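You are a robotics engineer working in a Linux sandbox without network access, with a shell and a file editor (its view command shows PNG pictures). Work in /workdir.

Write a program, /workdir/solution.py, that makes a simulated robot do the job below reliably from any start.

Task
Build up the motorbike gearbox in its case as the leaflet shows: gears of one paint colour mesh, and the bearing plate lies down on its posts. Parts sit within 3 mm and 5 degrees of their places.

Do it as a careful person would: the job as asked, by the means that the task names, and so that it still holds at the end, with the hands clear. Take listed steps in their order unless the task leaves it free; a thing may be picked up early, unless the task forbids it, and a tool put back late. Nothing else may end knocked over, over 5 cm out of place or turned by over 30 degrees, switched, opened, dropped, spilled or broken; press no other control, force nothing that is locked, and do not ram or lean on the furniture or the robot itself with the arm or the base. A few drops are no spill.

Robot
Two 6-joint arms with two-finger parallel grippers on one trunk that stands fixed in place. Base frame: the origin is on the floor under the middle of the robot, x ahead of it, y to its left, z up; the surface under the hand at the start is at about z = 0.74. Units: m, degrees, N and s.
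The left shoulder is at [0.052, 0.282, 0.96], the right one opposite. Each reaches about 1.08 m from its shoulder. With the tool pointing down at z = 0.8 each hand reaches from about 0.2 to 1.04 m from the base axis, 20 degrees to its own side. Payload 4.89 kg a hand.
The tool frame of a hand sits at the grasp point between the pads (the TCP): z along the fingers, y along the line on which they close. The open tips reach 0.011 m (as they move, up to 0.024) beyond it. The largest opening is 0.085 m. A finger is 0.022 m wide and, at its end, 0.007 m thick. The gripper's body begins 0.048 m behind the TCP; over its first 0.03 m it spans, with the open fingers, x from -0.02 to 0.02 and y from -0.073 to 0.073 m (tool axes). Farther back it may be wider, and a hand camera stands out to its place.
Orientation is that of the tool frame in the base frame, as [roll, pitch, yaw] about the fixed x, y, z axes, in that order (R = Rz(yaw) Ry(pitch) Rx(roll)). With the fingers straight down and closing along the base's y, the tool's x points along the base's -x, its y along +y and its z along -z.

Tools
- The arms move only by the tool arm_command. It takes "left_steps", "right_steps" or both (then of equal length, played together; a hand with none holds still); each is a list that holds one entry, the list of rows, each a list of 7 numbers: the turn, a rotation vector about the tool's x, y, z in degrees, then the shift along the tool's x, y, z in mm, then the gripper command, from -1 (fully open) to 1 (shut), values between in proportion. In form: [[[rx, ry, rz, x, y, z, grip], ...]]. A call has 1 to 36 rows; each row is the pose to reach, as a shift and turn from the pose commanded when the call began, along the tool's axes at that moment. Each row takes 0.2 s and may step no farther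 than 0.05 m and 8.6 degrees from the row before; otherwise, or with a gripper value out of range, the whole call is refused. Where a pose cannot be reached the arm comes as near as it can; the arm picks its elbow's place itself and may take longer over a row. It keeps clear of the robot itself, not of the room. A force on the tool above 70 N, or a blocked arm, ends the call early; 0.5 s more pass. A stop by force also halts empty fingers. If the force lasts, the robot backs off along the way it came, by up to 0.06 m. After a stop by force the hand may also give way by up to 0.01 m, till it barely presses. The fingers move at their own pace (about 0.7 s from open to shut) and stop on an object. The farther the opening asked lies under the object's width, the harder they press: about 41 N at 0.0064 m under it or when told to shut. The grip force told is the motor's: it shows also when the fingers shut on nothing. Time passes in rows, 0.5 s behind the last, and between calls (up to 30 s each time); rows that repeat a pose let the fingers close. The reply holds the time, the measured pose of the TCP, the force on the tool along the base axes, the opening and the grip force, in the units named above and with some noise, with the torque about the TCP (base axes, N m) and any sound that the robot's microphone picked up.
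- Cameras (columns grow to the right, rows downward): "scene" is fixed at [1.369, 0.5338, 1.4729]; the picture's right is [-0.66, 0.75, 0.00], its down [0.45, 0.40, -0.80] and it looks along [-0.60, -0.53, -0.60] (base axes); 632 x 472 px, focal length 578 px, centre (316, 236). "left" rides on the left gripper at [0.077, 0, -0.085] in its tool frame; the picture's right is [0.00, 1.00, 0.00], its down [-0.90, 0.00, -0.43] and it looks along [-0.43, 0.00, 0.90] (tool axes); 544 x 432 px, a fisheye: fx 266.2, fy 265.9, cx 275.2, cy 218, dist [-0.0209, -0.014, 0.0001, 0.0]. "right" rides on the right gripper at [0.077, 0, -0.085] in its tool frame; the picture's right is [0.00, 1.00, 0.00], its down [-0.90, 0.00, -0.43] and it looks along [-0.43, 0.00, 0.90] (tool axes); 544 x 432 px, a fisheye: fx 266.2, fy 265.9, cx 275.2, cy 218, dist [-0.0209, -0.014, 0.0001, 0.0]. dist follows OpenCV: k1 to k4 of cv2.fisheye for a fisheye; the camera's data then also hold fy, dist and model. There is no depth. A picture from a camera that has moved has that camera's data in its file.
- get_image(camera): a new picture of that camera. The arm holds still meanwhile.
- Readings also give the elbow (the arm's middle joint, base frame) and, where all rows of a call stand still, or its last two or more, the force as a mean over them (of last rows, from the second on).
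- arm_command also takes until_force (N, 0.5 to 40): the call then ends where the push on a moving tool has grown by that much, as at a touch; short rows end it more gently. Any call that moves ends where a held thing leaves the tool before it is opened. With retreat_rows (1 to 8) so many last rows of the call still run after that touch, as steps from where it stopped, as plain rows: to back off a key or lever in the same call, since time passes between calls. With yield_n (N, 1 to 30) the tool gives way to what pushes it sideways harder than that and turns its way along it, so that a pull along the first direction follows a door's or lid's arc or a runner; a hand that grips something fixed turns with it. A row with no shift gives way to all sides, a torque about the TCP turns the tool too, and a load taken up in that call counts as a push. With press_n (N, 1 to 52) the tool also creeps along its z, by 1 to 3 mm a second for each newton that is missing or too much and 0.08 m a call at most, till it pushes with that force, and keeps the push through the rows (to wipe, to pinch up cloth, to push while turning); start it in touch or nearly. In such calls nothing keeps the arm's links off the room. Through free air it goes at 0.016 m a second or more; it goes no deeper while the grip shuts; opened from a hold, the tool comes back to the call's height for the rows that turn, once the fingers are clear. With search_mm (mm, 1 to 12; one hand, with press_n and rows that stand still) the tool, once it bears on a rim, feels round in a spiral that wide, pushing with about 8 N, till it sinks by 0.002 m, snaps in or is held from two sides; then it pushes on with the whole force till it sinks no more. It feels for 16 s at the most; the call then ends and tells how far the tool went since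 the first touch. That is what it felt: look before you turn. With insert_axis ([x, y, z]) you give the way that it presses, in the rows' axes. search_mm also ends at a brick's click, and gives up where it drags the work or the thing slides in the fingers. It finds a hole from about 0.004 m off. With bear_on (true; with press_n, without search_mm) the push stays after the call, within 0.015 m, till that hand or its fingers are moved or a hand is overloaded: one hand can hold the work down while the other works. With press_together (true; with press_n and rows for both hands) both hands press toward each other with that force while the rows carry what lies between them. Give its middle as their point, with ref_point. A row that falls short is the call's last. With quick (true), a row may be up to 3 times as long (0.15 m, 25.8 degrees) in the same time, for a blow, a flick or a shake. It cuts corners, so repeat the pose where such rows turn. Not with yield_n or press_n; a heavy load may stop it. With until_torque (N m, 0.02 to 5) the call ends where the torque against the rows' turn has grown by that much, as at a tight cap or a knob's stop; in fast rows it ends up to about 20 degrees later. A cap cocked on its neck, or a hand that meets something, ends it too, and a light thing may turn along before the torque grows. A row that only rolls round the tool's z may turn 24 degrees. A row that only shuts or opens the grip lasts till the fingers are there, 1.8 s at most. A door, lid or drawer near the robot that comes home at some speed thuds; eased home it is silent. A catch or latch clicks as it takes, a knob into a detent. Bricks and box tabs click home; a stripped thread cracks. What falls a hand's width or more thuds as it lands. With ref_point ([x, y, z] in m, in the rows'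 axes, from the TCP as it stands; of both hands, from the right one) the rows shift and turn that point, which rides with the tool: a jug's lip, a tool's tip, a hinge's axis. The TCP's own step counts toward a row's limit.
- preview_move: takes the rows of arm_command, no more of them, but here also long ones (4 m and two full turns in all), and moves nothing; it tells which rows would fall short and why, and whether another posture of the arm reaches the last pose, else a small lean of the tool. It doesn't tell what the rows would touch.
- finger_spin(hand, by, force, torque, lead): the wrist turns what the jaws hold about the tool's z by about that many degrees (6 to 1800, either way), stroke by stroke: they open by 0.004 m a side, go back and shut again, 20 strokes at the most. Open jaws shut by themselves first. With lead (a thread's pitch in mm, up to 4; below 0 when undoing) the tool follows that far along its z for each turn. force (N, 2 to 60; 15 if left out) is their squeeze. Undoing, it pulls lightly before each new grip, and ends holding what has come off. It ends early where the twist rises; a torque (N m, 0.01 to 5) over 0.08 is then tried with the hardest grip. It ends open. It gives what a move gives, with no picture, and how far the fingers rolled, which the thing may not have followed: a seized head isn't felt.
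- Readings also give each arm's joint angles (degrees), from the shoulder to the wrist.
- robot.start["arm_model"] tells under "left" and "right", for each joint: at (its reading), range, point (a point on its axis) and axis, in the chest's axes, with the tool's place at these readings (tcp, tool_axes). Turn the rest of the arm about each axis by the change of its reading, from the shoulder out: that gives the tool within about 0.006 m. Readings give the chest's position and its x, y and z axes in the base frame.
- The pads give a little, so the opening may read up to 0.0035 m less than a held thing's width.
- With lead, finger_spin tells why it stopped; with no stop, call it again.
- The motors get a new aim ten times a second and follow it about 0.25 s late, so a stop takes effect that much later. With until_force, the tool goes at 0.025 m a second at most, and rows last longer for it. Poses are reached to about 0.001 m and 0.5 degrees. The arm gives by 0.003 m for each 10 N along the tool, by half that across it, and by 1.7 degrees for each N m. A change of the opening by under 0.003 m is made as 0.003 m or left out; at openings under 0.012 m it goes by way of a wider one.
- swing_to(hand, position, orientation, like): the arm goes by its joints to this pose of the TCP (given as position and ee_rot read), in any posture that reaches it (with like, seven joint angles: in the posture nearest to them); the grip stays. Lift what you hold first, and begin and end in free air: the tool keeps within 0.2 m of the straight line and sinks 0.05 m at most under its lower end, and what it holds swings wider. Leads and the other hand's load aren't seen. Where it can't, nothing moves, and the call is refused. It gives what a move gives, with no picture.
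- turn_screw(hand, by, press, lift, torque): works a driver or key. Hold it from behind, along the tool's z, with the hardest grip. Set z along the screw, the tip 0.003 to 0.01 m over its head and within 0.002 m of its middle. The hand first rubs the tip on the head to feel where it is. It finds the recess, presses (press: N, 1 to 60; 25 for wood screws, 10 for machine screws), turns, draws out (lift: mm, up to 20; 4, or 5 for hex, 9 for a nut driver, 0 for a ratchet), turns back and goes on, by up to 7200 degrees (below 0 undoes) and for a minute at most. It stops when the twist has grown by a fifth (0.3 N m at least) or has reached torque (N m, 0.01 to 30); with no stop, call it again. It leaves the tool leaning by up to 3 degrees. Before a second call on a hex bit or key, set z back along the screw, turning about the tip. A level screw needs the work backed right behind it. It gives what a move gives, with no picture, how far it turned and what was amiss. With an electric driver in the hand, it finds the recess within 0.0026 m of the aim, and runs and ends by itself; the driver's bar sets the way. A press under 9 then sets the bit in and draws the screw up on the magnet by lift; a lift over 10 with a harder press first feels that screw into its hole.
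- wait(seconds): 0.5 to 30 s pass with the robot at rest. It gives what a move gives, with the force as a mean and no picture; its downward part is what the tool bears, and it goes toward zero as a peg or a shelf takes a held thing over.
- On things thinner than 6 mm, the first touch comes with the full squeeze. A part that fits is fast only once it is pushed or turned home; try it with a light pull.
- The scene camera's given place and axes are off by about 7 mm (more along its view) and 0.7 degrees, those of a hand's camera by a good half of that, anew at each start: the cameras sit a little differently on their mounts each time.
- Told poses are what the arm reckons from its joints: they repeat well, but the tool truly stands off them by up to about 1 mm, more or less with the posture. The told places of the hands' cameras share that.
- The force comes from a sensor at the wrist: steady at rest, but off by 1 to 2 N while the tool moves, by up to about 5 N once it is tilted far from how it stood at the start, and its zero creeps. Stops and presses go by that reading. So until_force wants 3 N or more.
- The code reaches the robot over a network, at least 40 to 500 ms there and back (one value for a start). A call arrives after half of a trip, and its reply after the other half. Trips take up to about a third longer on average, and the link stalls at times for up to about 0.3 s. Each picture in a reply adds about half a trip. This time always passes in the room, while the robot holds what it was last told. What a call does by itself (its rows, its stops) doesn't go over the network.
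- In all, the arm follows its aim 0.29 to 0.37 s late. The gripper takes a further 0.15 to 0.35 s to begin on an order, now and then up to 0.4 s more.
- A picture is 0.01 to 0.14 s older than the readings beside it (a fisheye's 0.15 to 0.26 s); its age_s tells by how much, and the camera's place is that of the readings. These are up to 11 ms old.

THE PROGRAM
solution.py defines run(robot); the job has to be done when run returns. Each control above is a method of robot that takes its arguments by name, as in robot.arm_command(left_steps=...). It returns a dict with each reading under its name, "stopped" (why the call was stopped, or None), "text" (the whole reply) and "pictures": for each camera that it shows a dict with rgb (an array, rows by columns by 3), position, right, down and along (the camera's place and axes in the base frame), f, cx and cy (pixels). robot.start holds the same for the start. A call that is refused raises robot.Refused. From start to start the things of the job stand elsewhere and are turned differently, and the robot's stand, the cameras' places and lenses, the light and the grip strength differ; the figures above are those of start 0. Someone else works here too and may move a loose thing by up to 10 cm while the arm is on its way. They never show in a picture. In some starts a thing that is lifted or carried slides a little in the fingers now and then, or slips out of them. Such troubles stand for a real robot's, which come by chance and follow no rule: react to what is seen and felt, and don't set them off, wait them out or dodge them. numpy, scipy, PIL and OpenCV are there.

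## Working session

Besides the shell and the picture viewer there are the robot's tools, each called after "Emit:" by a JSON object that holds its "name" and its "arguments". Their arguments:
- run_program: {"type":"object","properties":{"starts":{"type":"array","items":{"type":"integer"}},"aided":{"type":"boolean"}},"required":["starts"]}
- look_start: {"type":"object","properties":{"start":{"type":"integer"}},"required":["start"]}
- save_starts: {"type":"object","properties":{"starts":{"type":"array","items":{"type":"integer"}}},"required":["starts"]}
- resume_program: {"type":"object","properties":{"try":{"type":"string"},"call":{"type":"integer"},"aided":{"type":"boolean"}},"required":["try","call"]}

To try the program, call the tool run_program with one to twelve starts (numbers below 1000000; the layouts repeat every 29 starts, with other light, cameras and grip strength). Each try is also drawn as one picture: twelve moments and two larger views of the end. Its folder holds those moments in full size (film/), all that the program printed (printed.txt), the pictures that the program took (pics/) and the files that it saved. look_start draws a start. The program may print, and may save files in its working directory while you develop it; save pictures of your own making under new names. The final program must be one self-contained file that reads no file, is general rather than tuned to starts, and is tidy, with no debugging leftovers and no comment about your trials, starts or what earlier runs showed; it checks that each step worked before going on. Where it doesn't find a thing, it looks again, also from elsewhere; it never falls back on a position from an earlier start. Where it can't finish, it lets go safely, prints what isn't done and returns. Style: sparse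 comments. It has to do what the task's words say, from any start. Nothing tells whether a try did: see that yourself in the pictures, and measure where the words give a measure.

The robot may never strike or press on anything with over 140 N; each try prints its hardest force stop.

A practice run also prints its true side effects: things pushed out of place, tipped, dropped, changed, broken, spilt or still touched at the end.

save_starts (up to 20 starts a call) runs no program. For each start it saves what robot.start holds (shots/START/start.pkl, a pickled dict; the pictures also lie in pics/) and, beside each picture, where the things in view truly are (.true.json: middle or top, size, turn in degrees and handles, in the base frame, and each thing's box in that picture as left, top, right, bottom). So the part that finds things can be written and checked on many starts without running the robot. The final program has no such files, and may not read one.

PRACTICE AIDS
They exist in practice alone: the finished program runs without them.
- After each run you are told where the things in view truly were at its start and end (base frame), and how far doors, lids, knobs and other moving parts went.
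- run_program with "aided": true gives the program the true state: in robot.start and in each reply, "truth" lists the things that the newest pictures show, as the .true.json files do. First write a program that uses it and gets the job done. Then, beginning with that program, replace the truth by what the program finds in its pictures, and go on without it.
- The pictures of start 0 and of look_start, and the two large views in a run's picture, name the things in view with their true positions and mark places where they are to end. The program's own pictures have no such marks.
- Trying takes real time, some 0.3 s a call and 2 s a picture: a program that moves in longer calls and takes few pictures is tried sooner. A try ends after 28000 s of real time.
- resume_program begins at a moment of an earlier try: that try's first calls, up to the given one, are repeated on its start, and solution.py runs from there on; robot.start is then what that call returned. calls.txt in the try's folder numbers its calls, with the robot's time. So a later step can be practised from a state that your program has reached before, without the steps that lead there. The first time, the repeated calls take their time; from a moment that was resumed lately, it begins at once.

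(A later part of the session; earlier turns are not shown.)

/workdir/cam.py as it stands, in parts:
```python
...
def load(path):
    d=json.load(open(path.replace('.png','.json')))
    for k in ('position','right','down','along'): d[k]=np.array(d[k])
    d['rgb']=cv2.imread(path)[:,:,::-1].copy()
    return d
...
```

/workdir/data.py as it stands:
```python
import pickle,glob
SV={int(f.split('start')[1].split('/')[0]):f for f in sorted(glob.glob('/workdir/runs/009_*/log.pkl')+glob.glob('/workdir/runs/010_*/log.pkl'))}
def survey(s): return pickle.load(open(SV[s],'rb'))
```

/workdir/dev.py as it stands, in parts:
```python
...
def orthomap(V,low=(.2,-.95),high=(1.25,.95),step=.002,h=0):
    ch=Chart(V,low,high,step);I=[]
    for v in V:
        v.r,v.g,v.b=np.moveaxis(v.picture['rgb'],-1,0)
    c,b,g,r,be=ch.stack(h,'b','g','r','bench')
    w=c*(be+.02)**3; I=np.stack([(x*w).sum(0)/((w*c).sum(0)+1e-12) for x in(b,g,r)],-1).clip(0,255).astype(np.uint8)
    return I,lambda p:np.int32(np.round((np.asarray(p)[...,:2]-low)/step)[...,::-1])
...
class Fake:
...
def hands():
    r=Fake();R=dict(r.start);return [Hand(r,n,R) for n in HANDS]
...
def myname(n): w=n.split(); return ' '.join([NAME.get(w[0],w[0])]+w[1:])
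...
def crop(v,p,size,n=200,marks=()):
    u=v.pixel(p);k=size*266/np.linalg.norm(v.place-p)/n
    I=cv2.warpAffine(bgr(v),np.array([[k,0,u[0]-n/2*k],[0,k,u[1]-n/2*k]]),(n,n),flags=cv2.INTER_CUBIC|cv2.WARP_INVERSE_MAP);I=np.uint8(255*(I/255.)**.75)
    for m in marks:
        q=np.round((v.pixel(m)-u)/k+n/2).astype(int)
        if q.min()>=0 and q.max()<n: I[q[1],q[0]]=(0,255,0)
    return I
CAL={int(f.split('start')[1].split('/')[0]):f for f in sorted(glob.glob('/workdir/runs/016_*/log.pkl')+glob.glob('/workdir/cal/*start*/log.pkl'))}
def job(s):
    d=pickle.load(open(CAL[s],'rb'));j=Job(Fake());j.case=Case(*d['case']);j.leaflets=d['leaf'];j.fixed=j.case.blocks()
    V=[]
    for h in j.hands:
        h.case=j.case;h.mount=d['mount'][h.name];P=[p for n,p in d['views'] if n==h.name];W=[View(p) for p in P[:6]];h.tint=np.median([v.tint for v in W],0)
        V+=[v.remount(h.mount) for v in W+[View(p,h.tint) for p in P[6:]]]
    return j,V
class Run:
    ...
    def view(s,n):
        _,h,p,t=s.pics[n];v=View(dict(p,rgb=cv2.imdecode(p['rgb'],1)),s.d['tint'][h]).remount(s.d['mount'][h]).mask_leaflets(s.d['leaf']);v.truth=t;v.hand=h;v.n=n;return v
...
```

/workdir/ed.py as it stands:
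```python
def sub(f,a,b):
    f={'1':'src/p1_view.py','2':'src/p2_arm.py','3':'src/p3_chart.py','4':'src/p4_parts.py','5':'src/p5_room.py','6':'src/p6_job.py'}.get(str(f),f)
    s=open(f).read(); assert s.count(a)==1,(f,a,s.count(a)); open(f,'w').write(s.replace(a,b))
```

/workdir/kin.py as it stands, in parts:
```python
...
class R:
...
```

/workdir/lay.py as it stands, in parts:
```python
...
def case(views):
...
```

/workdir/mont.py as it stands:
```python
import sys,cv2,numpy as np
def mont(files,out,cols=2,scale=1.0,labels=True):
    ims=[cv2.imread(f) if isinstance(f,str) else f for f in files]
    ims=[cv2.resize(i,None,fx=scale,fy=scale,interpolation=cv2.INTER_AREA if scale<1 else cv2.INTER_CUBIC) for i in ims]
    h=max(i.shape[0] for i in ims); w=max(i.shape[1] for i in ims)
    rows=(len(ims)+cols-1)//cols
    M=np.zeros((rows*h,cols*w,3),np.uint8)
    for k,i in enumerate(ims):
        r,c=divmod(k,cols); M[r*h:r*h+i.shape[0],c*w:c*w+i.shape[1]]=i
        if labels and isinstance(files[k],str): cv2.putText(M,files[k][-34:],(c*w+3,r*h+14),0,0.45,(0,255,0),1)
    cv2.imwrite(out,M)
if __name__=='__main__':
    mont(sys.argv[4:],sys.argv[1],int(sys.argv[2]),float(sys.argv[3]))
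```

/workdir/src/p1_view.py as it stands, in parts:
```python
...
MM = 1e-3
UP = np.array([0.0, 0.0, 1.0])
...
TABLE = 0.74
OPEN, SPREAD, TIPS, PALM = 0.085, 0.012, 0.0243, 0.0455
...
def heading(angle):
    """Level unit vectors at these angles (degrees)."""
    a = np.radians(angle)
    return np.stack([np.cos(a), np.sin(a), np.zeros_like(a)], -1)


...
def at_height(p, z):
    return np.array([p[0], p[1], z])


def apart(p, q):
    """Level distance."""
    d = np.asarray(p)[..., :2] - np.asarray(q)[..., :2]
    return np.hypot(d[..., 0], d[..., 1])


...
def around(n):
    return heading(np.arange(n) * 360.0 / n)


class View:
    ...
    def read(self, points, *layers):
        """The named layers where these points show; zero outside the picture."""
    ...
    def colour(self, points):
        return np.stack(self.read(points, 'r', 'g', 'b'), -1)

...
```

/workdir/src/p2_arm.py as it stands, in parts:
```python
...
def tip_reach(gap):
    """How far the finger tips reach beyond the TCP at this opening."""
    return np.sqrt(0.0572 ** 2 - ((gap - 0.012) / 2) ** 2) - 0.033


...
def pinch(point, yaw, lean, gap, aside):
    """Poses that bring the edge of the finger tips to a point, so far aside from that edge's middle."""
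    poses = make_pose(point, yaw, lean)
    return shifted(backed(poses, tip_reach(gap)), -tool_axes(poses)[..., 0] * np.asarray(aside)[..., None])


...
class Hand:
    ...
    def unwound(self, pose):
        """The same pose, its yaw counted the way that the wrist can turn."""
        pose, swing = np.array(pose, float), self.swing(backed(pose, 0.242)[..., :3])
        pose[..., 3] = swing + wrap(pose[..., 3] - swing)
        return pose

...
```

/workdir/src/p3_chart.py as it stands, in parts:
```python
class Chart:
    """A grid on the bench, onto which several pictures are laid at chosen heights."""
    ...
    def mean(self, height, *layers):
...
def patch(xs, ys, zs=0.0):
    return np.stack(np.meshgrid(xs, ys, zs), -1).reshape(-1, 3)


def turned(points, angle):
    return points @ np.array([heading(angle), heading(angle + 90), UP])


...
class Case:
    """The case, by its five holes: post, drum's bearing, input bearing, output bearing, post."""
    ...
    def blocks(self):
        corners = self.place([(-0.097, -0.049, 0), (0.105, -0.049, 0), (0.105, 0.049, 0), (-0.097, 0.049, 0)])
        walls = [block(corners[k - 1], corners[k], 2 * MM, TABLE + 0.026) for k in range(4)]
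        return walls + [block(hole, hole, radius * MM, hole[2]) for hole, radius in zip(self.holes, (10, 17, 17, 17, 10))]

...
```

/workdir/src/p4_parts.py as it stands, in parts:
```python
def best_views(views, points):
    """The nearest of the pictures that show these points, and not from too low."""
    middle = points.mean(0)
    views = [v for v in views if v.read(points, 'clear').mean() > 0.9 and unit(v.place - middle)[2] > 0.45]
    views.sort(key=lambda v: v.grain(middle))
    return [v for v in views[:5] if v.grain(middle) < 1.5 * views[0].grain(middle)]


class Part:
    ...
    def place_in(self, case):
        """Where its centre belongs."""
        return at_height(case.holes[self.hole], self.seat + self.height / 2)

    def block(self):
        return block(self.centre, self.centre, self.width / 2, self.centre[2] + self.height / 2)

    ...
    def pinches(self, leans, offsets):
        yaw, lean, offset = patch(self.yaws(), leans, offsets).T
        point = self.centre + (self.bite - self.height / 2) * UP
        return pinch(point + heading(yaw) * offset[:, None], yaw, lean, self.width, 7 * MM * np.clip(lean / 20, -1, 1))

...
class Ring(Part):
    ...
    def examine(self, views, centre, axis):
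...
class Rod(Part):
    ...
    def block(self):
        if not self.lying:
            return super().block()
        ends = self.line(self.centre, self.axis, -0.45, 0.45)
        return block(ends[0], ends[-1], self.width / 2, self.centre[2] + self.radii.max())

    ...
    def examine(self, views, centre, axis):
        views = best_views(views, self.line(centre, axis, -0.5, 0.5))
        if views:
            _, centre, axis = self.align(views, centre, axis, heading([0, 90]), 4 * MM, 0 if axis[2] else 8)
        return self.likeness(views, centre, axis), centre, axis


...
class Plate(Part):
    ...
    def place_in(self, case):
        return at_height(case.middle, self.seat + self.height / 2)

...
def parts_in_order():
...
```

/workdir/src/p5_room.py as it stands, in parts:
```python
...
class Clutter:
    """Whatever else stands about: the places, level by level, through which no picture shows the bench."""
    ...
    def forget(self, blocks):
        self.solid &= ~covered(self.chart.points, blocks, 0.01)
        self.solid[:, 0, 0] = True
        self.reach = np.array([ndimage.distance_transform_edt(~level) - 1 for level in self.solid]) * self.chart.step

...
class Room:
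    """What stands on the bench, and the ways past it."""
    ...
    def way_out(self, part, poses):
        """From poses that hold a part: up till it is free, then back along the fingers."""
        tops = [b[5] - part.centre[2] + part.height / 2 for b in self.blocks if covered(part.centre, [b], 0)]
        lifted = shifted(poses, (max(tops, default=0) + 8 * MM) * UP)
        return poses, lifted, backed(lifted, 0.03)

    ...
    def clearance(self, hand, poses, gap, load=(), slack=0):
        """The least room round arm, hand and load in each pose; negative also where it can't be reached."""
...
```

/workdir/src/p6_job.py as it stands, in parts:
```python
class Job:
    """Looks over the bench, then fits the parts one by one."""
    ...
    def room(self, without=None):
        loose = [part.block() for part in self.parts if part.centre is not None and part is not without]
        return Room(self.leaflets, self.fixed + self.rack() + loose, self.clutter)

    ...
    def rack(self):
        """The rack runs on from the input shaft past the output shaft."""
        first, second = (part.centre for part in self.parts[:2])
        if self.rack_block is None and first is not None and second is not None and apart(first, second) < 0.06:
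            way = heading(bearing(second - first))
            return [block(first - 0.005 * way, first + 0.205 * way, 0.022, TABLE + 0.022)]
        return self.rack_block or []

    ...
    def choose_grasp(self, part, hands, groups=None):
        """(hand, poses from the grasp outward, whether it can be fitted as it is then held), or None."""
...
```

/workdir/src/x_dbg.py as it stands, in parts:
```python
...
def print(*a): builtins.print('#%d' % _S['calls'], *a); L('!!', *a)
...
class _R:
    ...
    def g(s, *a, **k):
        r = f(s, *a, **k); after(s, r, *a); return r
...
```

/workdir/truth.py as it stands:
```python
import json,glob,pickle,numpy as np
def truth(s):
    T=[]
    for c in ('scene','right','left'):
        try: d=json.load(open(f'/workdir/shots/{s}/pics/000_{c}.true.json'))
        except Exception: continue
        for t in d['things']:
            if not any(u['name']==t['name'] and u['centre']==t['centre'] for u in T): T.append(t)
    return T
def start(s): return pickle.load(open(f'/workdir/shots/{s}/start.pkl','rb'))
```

```bash
cd /workdir && cat > t8.py <<'E'
from dev import *
import collections
I=[]
for name in sys.argv[1:]:
    r=Run(name);ns=sorted(r.pics);ns=[n for n in ns if 50<n<430]
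    for key in ('second input gear','thrust collar'):
        row=[];row2=[]
        for n in ns:
            pos=np.array(r.pics[n][2]['position'])
            T=[t for t in r.pics[n][3] if t['name']==key and np.linalg.norm(pos-t['centre'])<.31]
            if not T or len(row)>=5: continue
            v=r.view(n);c=np.array(T[0]['centre'])
            if not best_views([v],c+around(12)*.035): continue
            row.append(crop(v,c,.06,100))
            v.picture=dict(v.picture,rgb=np.uint8(255*np.dstack([v.yellow,v.bench,v.steel])));row2.append(crop(v,c,.06,100))
        row+=[row[0]*0]*(5-len(row));row2+=[row[0]*0]*(5-len(row2));I.append(np.hstack(row+row2))
cv2.imwrite('v/a.png',np.vstack(I))
E
rm -f v/a.png; python3 t8.py 017_start0 017_start1 017_start4
```

```text
(no output)
```

View /workdir/v/a.png

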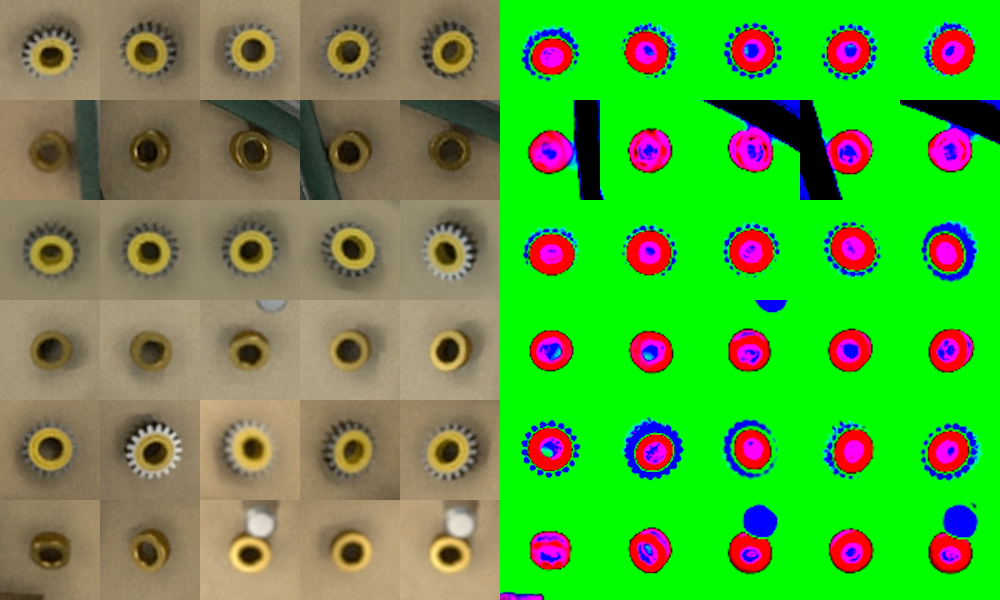

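```bash
cd /workdir && cat > t9.py <<'E'
from dev import *
def cue(V,c):
    top=c+UP*.006;V=best_views(V,top+around(36)*.017)
    if not V: return None
    s=np.mean([v.read(top+around(72)[:,None]*np.array([14.5,15.5,16.5])[:,None]*MM,'steel') for v in V],0).mean(1)
    l=np.mean([v.read(top+around(36)*.009,'light').mean()-v.read(top+around(36)*.023,'light').mean() for v in V])
    return '%d/%d/%+.1f'%(s.mean()*100,np.median(s.reshape(6,-1).mean(1))*100,l)
for key in ('second input gear','thrust collar'):
    o=[]
    for s in sorted(CAL):
        j,V=job(s)
        o+=[cue(V,np.array(t['centre'])) for t in truth(s%29) if t['name']==key]
    print(key,*o)
    for name in ('017_start0','017_start1','017_start4'):
        r=Run(name);o=[]
        for n in [n for n in sorted(r.pics) if 50<n<430]:
            pos=np.array(r.pics[n][2]['position'])
            T=[t for t in r.pics[n][3] if t['name']==key and np.linalg.norm(pos-t['centre'])<.36]
            if T and len(o)<9: o+=[x for x in [cue([r.view(n)],np.array(T[0]['centre']))] if x]
        print('  ',*o)
E
python3 t9.py
```

```text
second input gear 72/79/+0.1 35/35/+0.0 39/41/+0.1 39/38/+0.1 5/6/+0.0 6/6/+0.0
   82/86/+0.1 50/53/-0.1 16/9/+0.1 50/52/+0.0 56/62/-0.0 36/35/-0.1 42/43/-0.0 35/25/+0.1 41/45/+0.0
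   17/11/+0.2 77/80/+0.2 16/7/+0.1 10/6/+0.1 31/28/+0.1 34/30/+0.1 30/17/+0.0 31/30/+0.0 25/31/+0.0
   46/55/-0.0 81/88/+0.1 92/95/+0.3 92/95/+0.3 44/56/+0.1 73/83/+0.1 25/30/+0.0 20/20/+0.1 26/24/+0.2
thrust collar 6/2/-0.5 4/2/-0.7 19/6/-0.4 4/1/-0.5 13/1/-0.3 26/24/-0.7 7/2/-0.5 7/4/-0.6 13/5/-0.3 14/6/-0.3 10/3/-0.1 8/3/-0.5
   33/28/-0.1 18/5/-0.5 19/3/-0.0 16/0/-0.5 25/16/-0.1 27/30/-0.5 33/25/+0.2 12/9/-0.0 13/0/-0.7
   0/0/-0.6 0/0/-0.7 12/0/-0.4 0/0/-0.3 6/0/+0.3 10/0/+0.4 10/0/-0.0 5/0/-0.3 29/22/-0.2
   19/2/-0.8 18/0/-0.3 10/0/+0.5 11/0/+0.1 7/0/-0.0 11/0/+0.1 8/0/-0.0 1/0/-0.5 6/0/-0.2
```

```bash
cd /workdir && python3 - <<'E'
from ed import sub
sub('t9.py',"    return '%d/%d/%+.1f'%(s.mean()*100,np.median(s.reshape(6,-1).mean(1))*100,l)","""    d=np.mean([np.log(v.colour(top+around(36)*.0097).mean(0)+4)-np.log(np.median(v.colour(top+around(36)*.023),0)+4) for v in V],0)
    w=np.mean([abs(np.fft.rfft(v.read(top+around(256)*.0154,'light'))/128) for v in V],0)
    return '%d/%d/%d'%((d[0]-d[1])*100,(d[2]-d[1])*100,10*w[18]/np.delete(w,18)[12:25].mean())""")
E
python3 t9.py
```

```text
second input gear 2/-55/29 3/-86/49 2/-68/35 3/-99/46 2/-54/13 2/-54/11
   4/-73/98 2/-58/25 2/-71/34 2/-62/29 3/-70/40 2/-91/46 3/-91/27 2/-66/45 3/-93/48
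   2/-62/37 1/-38/49 1/-75/27 2/-71/35 2/-78/26 3/-79/30 3/-67/35 4/-100/40 4/-108/21
   3/-101/38 5/-58/29 0/-17/17 0/-15/13 0/-53/9 0/-40/10 3/-103/44 1/-79/23 2/-57/25
thrust collar 9/-54/7 8/-62/9 5/-38/6 8/-56/8 5/-42/6 4/-30/7 5/-40/8 9/-61/9 6/-43/7 9/-64/6 6/-35/10 5/-32/6
   6/-47/10 8/-59/2 7/-47/10 7/-58/15 5/-52/4 8/-75/11 4/-36/2 5/-50/5 8/-81/8
   10/-59/7 10/-63/21 8/-48/15 7/-52/12 -3/-20/16 -7/-6/13 6/-45/11 9/-50/11 0/-5/8
   7/-56/8 7/-51/18 -11/-8/12 3/-42/5 6/-46/19 4/-41/2 6/-46/9 9/-49/4 6/-36/1
```

```bash
cd /workdir && cat > t10.py <<'E'
from dev import *
p=parts_in_order()[2];I=[]
for name in ('017_start0','017_start1','017_start4'):
    r=Run(name);row=[];o=[]
    for n in [n for n in sorted(r.pics) if 50<n<440]:
        pos=np.array(r.pics[n][2]['position'])
        T=[t for t in r.pics[n][3] if t['name']=='first output gear' and np.linalg.norm(pos-t['centre'])<.31]
        if not T: continue
        v=r.view(n);c=np.array(T[0]['centre'])
        if not best_views([v],c+around(12)*.035): continue
        l=p.examine([v],c,UP)[0];o.append('%d:%.2f@%.2f'%(n,l,np.linalg.norm(pos-c)))
        if l<.6 and len(I)<4:
            a=crop(v,c,.09,150);v.picture=dict(v.picture,rgb=np.uint8(255*np.dstack([v.plain,v.bench,v.steel])));I.append(np.vstack([a,crop(v,c,.09,150)]))
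    print(*o)
cv2.imwrite('v/a.png',np.hstack(I))
print([ (t['name'],{k:v for k,v in t.items() if k not in('name','box','centre','size','top')}) for t in truth(0) if 'gear' not in t['name'].split()][:12])
E
rm -f v/a.png; python3 t10.py
```

```text
117:0.90@0.17 119:0.98@0.26 121:0.96@0.26 123:0.98@0.26 125:1.00@0.17 128:0.00@0.29 130:0.73@0.29 132:0.98@0.25 135:0.94@0.25 143:0.90@0.28 146:1.00@0.21 153:0.99@0.30 156:1.00@0.24 159:0.98@0.29 417:0.98@0.26 419:0.96@0.26 421:0.98@0.26 423:1.00@0.17 428:0.82@0.29 430:0.98@0.25 432:1.00@0.17 435:0.94@0.25
130:0.98@0.17 133:0.94@0.26 135:0.96@0.26 137:1.00@0.26 139:0.98@0.17 142:0.94@0.26 144:0.99@0.26 146:1.00@0.26 149:0.90@0.27 153:0.44@0.30 156:1.00@0.29 158:0.53@0.29 165:1.00@0.31 167:0.98@0.28 422:0.98@0.26 424:0.96@0.26 426:1.00@0.26 428:0.98@0.17 431:0.98@0.26 433:0.99@0.26 435:1.00@0.26 437:0.98@0.17
54:0.82@0.28 114:0.90@0.17 116:0.94@0.26 118:0.96@0.26 120:1.00@0.26 122:1.00@0.17 125:0.99@0.25 129:0.00@0.29 136:0.98@0.25 139:1.00@0.29 141:0.90@0.24 148:0.94@0.26 150:1.00@0.29 400:0.87@0.26 402:0.90@0.26 404:1.00@0.26 406:1.00@0.17 409:0.99@0.25 413:0.00@0.29 415:1.00@0.17 422:0.98@0.25 425:1.00@0.29 427:0.90@0.24 434:0.94@0.26 436:0.99@0.29
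[('input shaft', {'yaw': 82.0, 'tilt': 0, 'foot_top_z': [0.746, 0.844]}), ('output shaft', {'yaw': 82.0, 'tilt': 0, 'foot_top_z': [0.746, 0.844]}), ('selector drum', {'yaw': -124.0, 'tilt': 0, 'foot_top_z': [0.74, 0.838]}), ('thrust collar', {'yaw': -24.0, 'tilt': 0, 'foot_top_z': [0.74, 0.75]}), ('case dowel', {'yaw': 180.0, 'tilt': 0, 'foot_top_z': [0.74, 0.766]}), ('thrust collar', {'yaw': -178.0, 'tilt': 0, 'foot_top_z': [0.74, 0.75]}), ('case dowel', {'yaw': -119.0, 'tilt': 0, 'foot_top_z': [0.74, 0.766]}), ('bearing plate', {'yaw': 20.0, 'tilt': 0, 'foot_top_z': [0.74, 0.75]})]
```

View /workdir/v/a.png

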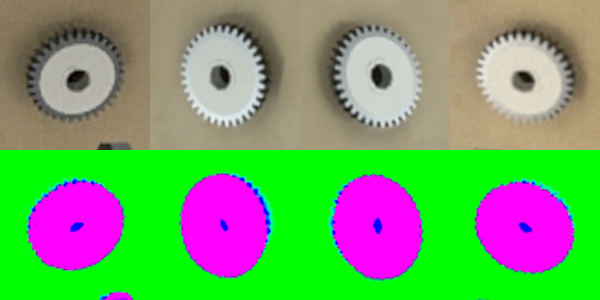

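```bash
cd /workdir && cat > far.py <<'E'
from dev import *
def setup(n):
    d=pickle.load(open(CAL[n],'rb'));j=Job(Fake());j.case=Case(*d['case']);j.fixed=j.case.blocks();T=truth(n%29)
    j.clutter=Clutter.__new__(Clutter);j.leaflets,j.clutter.solid=pickle.load(open('v/stock%d.pkl'%n,'rb'));j.clutter.chart=Chart([],(0.25,-0.85),(1.2,0.85),4*MM)
    for p in j.parts:
        t=[t for t in T if myname(t['name'])==p.name][0];T.remove(t);p.centre=np.array(t['centre'])
        if 'plate' in p.name: p.axis=heading(t['yaw'])
        elif t['tilt']>45: p.axis=heading(t['yaw']+90)
    j.rack_block=j.rack();j.clutter.forget(j.room().blocks)
    for h in j.hands: h.case=j.case
    return j
if __name__=='__main__':
  I=[]
  for n in (5,11,18,21):
    j=setup(n);_,V=job(n)
    M,px=orthomap(V,(.3,-.55),(1.15,.55),.002)
    for h in j.hands:
        for r in (.92,1.09): cv2.circle(M,tuple(map(int,px(h.base))),int(r/.002),(255,0,0) if h.side>0 else (0,0,255),1)
    for s in j.leaflets:
        c=turned(np.array([[0,.21,0],[0,-.21,0],[-.195,-.21,0],[-.195,.21,0]]),s[2])+at_height(s,0);cv2.polylines(M,[px(c)],True,(0,255,0))
    I.append(M[::-1,::-1])
    for p in j.parts:
        d=[apart(p.centre,h.base) for h in j.hands]
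        if min(d)>.95 or p.lying: print(n,p.name,p.centre,np.round(d,3),(lambda g:g and (g[0].name,g[1][0]))(j.choose_grasp(p,j.hands)))
  print(j.hands[0].base, start(5)['chest position'],start(11)['chest position'],start(21)['arm_model']['left']['point'])
  cv2.imwrite('v/a.png',np.vstack([np.hstack(I[:2]),np.hstack(I[2:])]))
E
rm -f v/a.png; python3 far.py
```

```text
5 red output gear [ 0.994 -0.022  0.746] [1.033 1.015] None
5 blue output gear [ 1.017 -0.168  0.746] [1.123 0.99 ] ('right', array([ 1.014, -0.169,  0.767, 20.   , 25.   ]))
11 white input gear [ 1.017 -0.197  0.746] [1.139 0.983] ('right', array([ 1.013, -0.197,  0.768,  0.   , 25.   ]))
11 yellow input gear [ 0.992 -0.105  0.746] [1.07  0.984] ('right', array([ 0.989, -0.105,  0.767, -0.   , 25.   ]))
11 red output gear [ 1.029 -0.311  0.746] [1.214 0.975] ('right', array([ 1.028, -0.311,  0.766, 10.   , 20.   ]))
11 thrust collar [ 1.039 -0.043  0.745] [1.083 1.049] None
18 yellow input gear [0.917 0.009 0.746] [0.95  0.958] ('left', array([  0.916,   0.009,   0.767, -30.   ,  15.   ]))
18 red output gear [ 0.998 -0.052  0.746] [1.05  1.008] ('right', array([ 0.992, -0.054,  0.765, 20.   , 35.   ]))
18 case dowel [ 0.872 -0.074  0.745] [0.95  0.883] ('right', array([ 0.865, -0.074,  0.766,  2.   ,  0.   ]))
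21 red output gear [ 1.012 -0.33   0.746] [1.212 0.956] ('right', array([ 1.012, -0.33 ,  0.765, 10.   , 15.   ]))
21 case dowel [ 1.05  -0.031  0.753] [1.088 1.064] None
[0.06 0.42 0.96] [-0.0001, 0.0001, 0.9599] [0.0001, -0.0, 0.9599] [[0.06, 0.42, 0.0], [0.0134, 0.2901, 0.0], [0.0134, 0.2901, 0.0], [0.1378, 0.3846, 0.4164], [0.5008, 0.2543, 0.3459], [0.4579, 0.1348, 0.3459], [0.5519, 0.101, 0.2459]]
```

View /workdir/v/a.png

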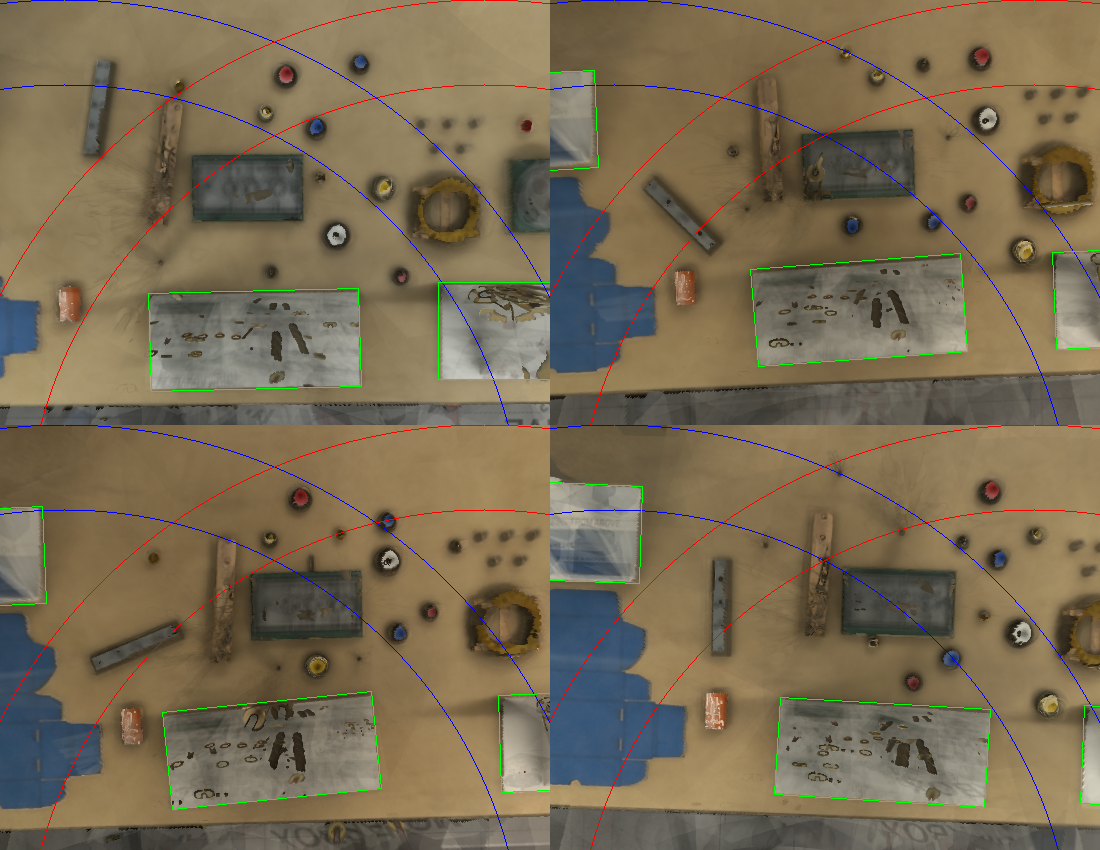

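```bash
cd /workdir && cat > far2.py <<'E'
from far import *
for n,name in ((5,'red output gear'),(11,'thrust collar'),(21,'case dowel')):
    j=setup(n);p=max([p for p in j.parts if p.name==name],key=lambda p:p.centre[0])
    for h in j.hands:
        for lean in range(25,75,5):
            yaw,off,up=patch(np.arange(-90,90,3),(0,),(0,.004,.008) if p.tight else (0,)).T
            pt=p.centre+(p.bite-p.height/2+up[:,None])*UP
            o=[]
            for aside in (7,0,-7):
                P=h.unwound(pinch(pt,yaw,lean,p.width,aside*MM))
                P[:,2]+=np.maximum(0,TABLE+.002-(P[:,2]-tip_reach(p.width)*np.cos(np.radians(lean))-.011*np.sin(np.radians(lean))))
                a=Room(j.leaflets,[],None).clearance(h,P,p.width+SPREAD);b=Room([],j.fixed,None).clearance(h,P,p.width+SPREAD);c=j.room(p).clearance(h,P,p.width+SPREAD)
                k=np.minimum(a,b).argmax()
                if a[k]>-1: o.append('as%d y%d leaf %.0f case %.0f all %.0f'%(aside,P[k,3],a[k]*1e3,b[k]*1e3,c[k]*1e3))
            if o: print(n,h.name,lean,*o,sep=' | ')
E
python3 far2.py
```

```text
5 | left | 30 | as7 y-30 leaf -60 case 33 all -60 | as0 y-39 leaf -48 case 33 all -48 | as-7 y-29 leaf -38 case 33 all -38
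5 | left | 35 | as7 y-39 leaf -41 case 31 all -41 | as0 y-33 leaf -31 case 31 all -31 | as-7 y-30 leaf -21 case 30 all -21
5 | left | 40 | as7 y-36 leaf -30 case 12 all -30 | as0 y-33 leaf -22 case 10 all -22 | as-7 y-32 leaf -14 case 9 all -14
5 | left | 45 | as7 y-36 leaf -26 case -10 all -26 | as0 y-32 leaf -20 case -12 all -20 | as-7 y-32 leaf -13 case -12 all -13
5 | left | 50 | as7 y-35 leaf -28 case -30 all -30 | as0 y-39 leaf -25 case -28 all -28 | as-7 y-36 leaf -17 case -27 all -27
5 | left | 55 | as7 y-36 leaf -36 case -28 all -36 | as0 y-35 leaf -31 case -27 all -31 | as-7 y-36 leaf -27 case -27 all -33
5 | left | 60 | as7 y-30 leaf -42 case -37 all -42 | as0 y-29 leaf -40 case -33 all -41 | as-7 y-30 leaf -37 case -30 all -42
5 | left | 65 | as7 y-30 leaf -48 case -35 all -48 | as0 y-30 leaf -46 case -35 all -46 | as-7 y-30 leaf -46 case -36 all -46
5 | left | 70 | as7 y-53 leaf -55 case -46 all -55 | as0 y-29 leaf -55 case -46 all -55 | as-7 y-30 leaf -53 case -46 all -53
5 | right | 25 | as7 y36 leaf -50 case 34 all -50 | as0 y30 leaf -39 case 34 all -39 | as-7 y26 leaf -24 case 34 all -24
5 | right | 30 | as7 y29 leaf -25 case 33 all -25 | as0 y30 leaf -14 case 33 all -14 | as-7 y29 leaf -4 case 33 all -4
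5 | right | 35 | as7 y32 leaf -10 case 31 all -10 | as0 y33 leaf -1 case 31 all -1 | as-7 y32 leaf 7 case 31 all 7
5 | right | 40 | as7 y38 leaf -2 case 27 all -2 | as0 y38 leaf 5 case 27 all 5 | as-7 y36 leaf 11 case 27 all 11
5 | right | 45 | as7 y36 leaf -0 case 15 all -0 | as0 y35 leaf 6 case 15 all 3 | as-7 y36 leaf 10 case 15 all 4
5 | right | 50 | as7 y36 leaf -3 case 3 all -9 | as0 y35 leaf 1 case 3 all -9 | as-7 y26 leaf 3 case 3 all -7
5 | right | 55 | as7 y36 leaf -10 case -10 all -21 | as0 y29 leaf -10 case -10 all -21 | as-7 y24 leaf -10 case -10 all -17
5 | right | 60 | as7 y30 leaf -22 case -22 all -37 | as0 y27 leaf -22 case -22 all -36 | as-7 y24 leaf -22 case -22 all -31
5 | right | 65 | as7 y30 leaf -34 case -34 all -41 | as0 y26 leaf -34 case -34 all -41 | as-7 y26 leaf -34 case -34 all -43
5 | right | 70 | as7 y27 leaf -46 case -46 all -46 | as0 y23 leaf -46 case -46 all -46 | as-7 y24 leaf -46 case -46 all -46
11 | left | 50 | as-7 y-38 leaf -21 case 4 all -35
11 | left | 55 | as0 y-36 leaf -23 case -8 all -28 | as-7 y-42 leaf -15 case -8 all -39
11 | left | 60 | as7 y-30 leaf -29 case -20 all -29 | as0 y-36 leaf -21 case -20 all -37 | as-7 y-42 leaf -20 case -20 all -33
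11 | left | 65 | as0 y-33 leaf -33 case -33 all -34 | as-7 y-36 leaf -33 case -33 all -47
11 | right | 35 | as7 y21 leaf -38 case 30 all -38 | as0 y17 leaf -33 case 28 all -33 | as-7 y18 leaf -28 case 24 all -28
11 | right | 40 | as7 y17 leaf -31 case 10 all -31 | as0 y18 leaf -27 case 10 all -27 | as-7 y18 leaf -20 case 10 all -20
11 | right | 45 | as7 y17 leaf -29 case -11 all -29 | as0 y18 leaf -24 case -10 all -24 | as-7 y18 leaf -18 case -8 all -18
11 | right | 50 | as7 y18 leaf -29 case -24 all -29 | as0 y17 leaf -25 case -20 all -25 | as-7 y18 leaf -20 case -16 all -20
11 | right | 55 | as7 y15 leaf -31 case -18 all -31 | as0 y18 leaf -29 case -15 all -29 | as-7 y18 leaf -26 case -11 all -26
11 | right | 60 | as7 y15 leaf -33 case -20 all -33 | as0 y14 leaf -32 case -20 all -32 | as-7 y14 leaf -31 case -20 all -31
11 | right | 65 | as7 y15 leaf -37 case -35 all -37 | as0 y14 leaf -36 case -35 all -36 | as-7 y15 leaf -35 case -35 all -35
11 | right | 70 | as7 y8 leaf -45 case -45 all -45 | as0 y8 leaf -45 case -45 all -45 | as-7 y9 leaf -45 case -45 all -45
21 | left | 50 | as-7 y-30 leaf 9 case 13 all -5
21 | left | 55 | as0 y-30 leaf 5 case 5 all -11 | as-7 y-36 leaf -0 case -0 all -1
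21 | left | 60 | as0 y-32 leaf -8 case -8 all -8 | as-7 y-36 leaf -14 case -14 all -14
21 | left | 65 | as0 y-27 leaf -21 case -21 all -21 | as-7 y-29 leaf -27 case -27 all -27
21 | right | 40 | as0 y33 leaf -60 case 40 all -60 | as-7 y35 leaf -54 case 37 all -54
21 | right | 45 | as7 y35 leaf -56 case 27 all -56 | as0 y39 leaf -51 case 25 all -51 | as-7 y39 leaf -47 case 19 all -47
21 | right | 50 | as7 y39 leaf -51 case 9 all -51 | as0 y38 leaf -48 case 2 all -48 | as-7 y39 leaf -46 case -4 all -46
21 | right | 55 | as7 y39 leaf -51 case -10 all -51 | as0 y36 leaf -49 case -14 all -49 | as-7 y36 leaf -48 case -19 all -48
21 | right | 60 | as7 y39 leaf -54 case -16 all -54 | as0 y35 leaf -53 case -21 all -53 | as-7 y35 leaf -53 case -24 all -53
21 | right | 65 | as7 y36 leaf -61 case -21 all -61 | as0 y36 leaf -61 case -26 all -61 | as-7 y38 leaf -61 case -27 all -61
21 | right | 70 | as7 y2 leaf -63 case -42 all -63 | as0 y3 leaf -63 case -42 all -63 | as-7 y3 leaf -63 case -45 all -63
```

```bash
cd /workdir && cat > far2.py <<'E'
from far import *
for n,name in ((5,'red output gear'),(11,'thrust collar'),(21,'case dowel')):
    j=setup(n);p=max([p for p in j.parts if p.name==name],key=lambda p:p.centre[0])
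    for q in j.parts[:max(k for k,q in enumerate(j.parts) if q.name==name)+1]:
        if q is not p: q.centre=q.place_in(j.case)
    p.yaws=lambda:np.arange(-90,90,2.5)
    for h in j.hands:
        for short in (0,3,6,9):
            P=h.unwound(p.pinches(np.arange(25,62,2.5),-short*MM));R=j.room(p)
            c=np.min([R.clearance(h,S,p.width+SPREAD) for S in R.way_out(p,P)],0);k=c.argmax()
            if c[k]>-1: print(n,h.name,short,P[k],'%.1f'%(c[k]*1e3),(c>.0005).sum(),[round(r.clearance(h,P[k:k+1],p.width+SPREAD)[0]*1e3) for r in (Room([],[],None),Room(j.leaflets,[],None),Room([],j.rack(),None),Room([],[],j.clutter),Room([],[j.parts[15].block()],None))])
E
python3 far2.py; python3 kin.py 18
```

```text
5 left 0 [  0.986  -0.016   0.763 -37.5    45.   ] -27.0 0 [13, -27, 13, 13, 13]
5 left 3 [  0.984  -0.014   0.763 -37.5    45.   ] -23.5 0 [13, -23, 13, 13, 13]
5 left 6 [  0.981  -0.014   0.764 -32.5    42.5  ] -19.9 0 [19, -20, 19, 19, 19]
5 left 9 [  0.979  -0.012   0.764 -35.     42.5  ] -15.8 0 [19, -16, 19, 19, 19]
5 right 0 [ 0.986 -0.028  0.763 37.5   45.   ] -0.6 0 [13, -1, 13, 13, 13]
5 right 3 [ 0.984 -0.029  0.764 37.5   42.5  ] 2.6 17 [19, 3, 19, 19, 19]
5 right 6 [ 0.982 -0.031  0.764 37.5   42.5  ] 6.0 46 [19, 6, 19, 19, 19]
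5 right 9 [ 0.98  -0.032  0.764 37.5   40.   ] 8.6 73 [25, 9, 25, 25, 25]
11 left 0 [  1.024  -0.034   0.762 -30.     60.   ] -28.5 0 [-22, -29, -22, -22, -22]
11 left 3 [  1.023  -0.031   0.762 -37.5    60.   ] -22.4 0 [-22, -22, -22, -22, -22]
11 left 6 [  1.022  -0.029   0.762 -40.     57.5  ] -16.5 0 [-16, -17, -16, -16, -16]
11 left 9 [  1.021  -0.026   0.763 -42.5    55.   ] -13.9 0 [-10, -14, -10, -10, -10]
11 right 0 [ 1.027 -0.047  0.765 17.5   47.5  ] -28.6 0 [9, -29, 9, 9, 9]
11 right 3 [ 1.024 -0.048  0.765 17.5   47.5  ] -26.1 0 [9, -26, 9, 9, 9]
11 right 6 [ 1.022 -0.048  0.765 17.5   45.   ] -23.2 0 [15, -23, 15, 15, 15]
11 right 9 [ 1.019 -0.049  0.765 17.5   45.   ] -19.8 0 [15, -20, 15, 15, 15]
21 left 3 [  1.033  -0.021   0.775 -30.     57.5  ] -13.2 0 [-3, -3, -13, -3, -3]
21 left 6 [  1.032  -0.018   0.776 -35.     55.   ] 0.2 0 [3, 3, 0, 2, 3]
21 left 9 [  1.031  -0.016   0.776 -37.5    52.5  ] 3.3 4 [9, 9, 9, 3, 9]
21 right 0 [ 1.038 -0.04   0.776 37.5   52.5  ] -53.2 0 [9, -53, 9, 9, 9]
21 right 3 [ 1.036 -0.043  0.776 40.    52.5  ] -50.0 0 [9, -50, 9, 9, 9]
21 right 6 [ 1.033 -0.044  0.776 37.5   52.5  ] -47.4 0 [9, -47, 9, 9, 9]
21 right 9 [ 1.032 -0.045  0.777 37.5   50.   ] -44.9 0 [16, -45, 16, 16, 16]
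the case dowel cannot be taken where it is; trying again
the case dowel cannot be taken where it is; trying again
the case dowel cannot be taken where it is; trying again
the case dowel cannot be taken where it is; trying again
the case dowel cannot be taken where it is; trying again
the case dowel cannot be taken where it is; trying again
the case dowel cannot be taken where it is; trying again
the case dowel cannot be taken where it is; trying again
the case dowel cannot be taken where it is; trying again
the case dowel cannot be taken where it is; trying again
the case dowel cannot be taken where it is; trying again
the case dowel cannot be taken where it is; trying again
the case dowel could not be fitted
18 325 7s insh:l oush:l whouge:r whinge:r yeouge:r yeinge:r+15 yeinge:r reouge:r+35 reouge:r reinge:r blinge:r blouge:r+5 blouge:r thco:l thco:r+5 thco:r cado:r sedr:r bepl:l
```

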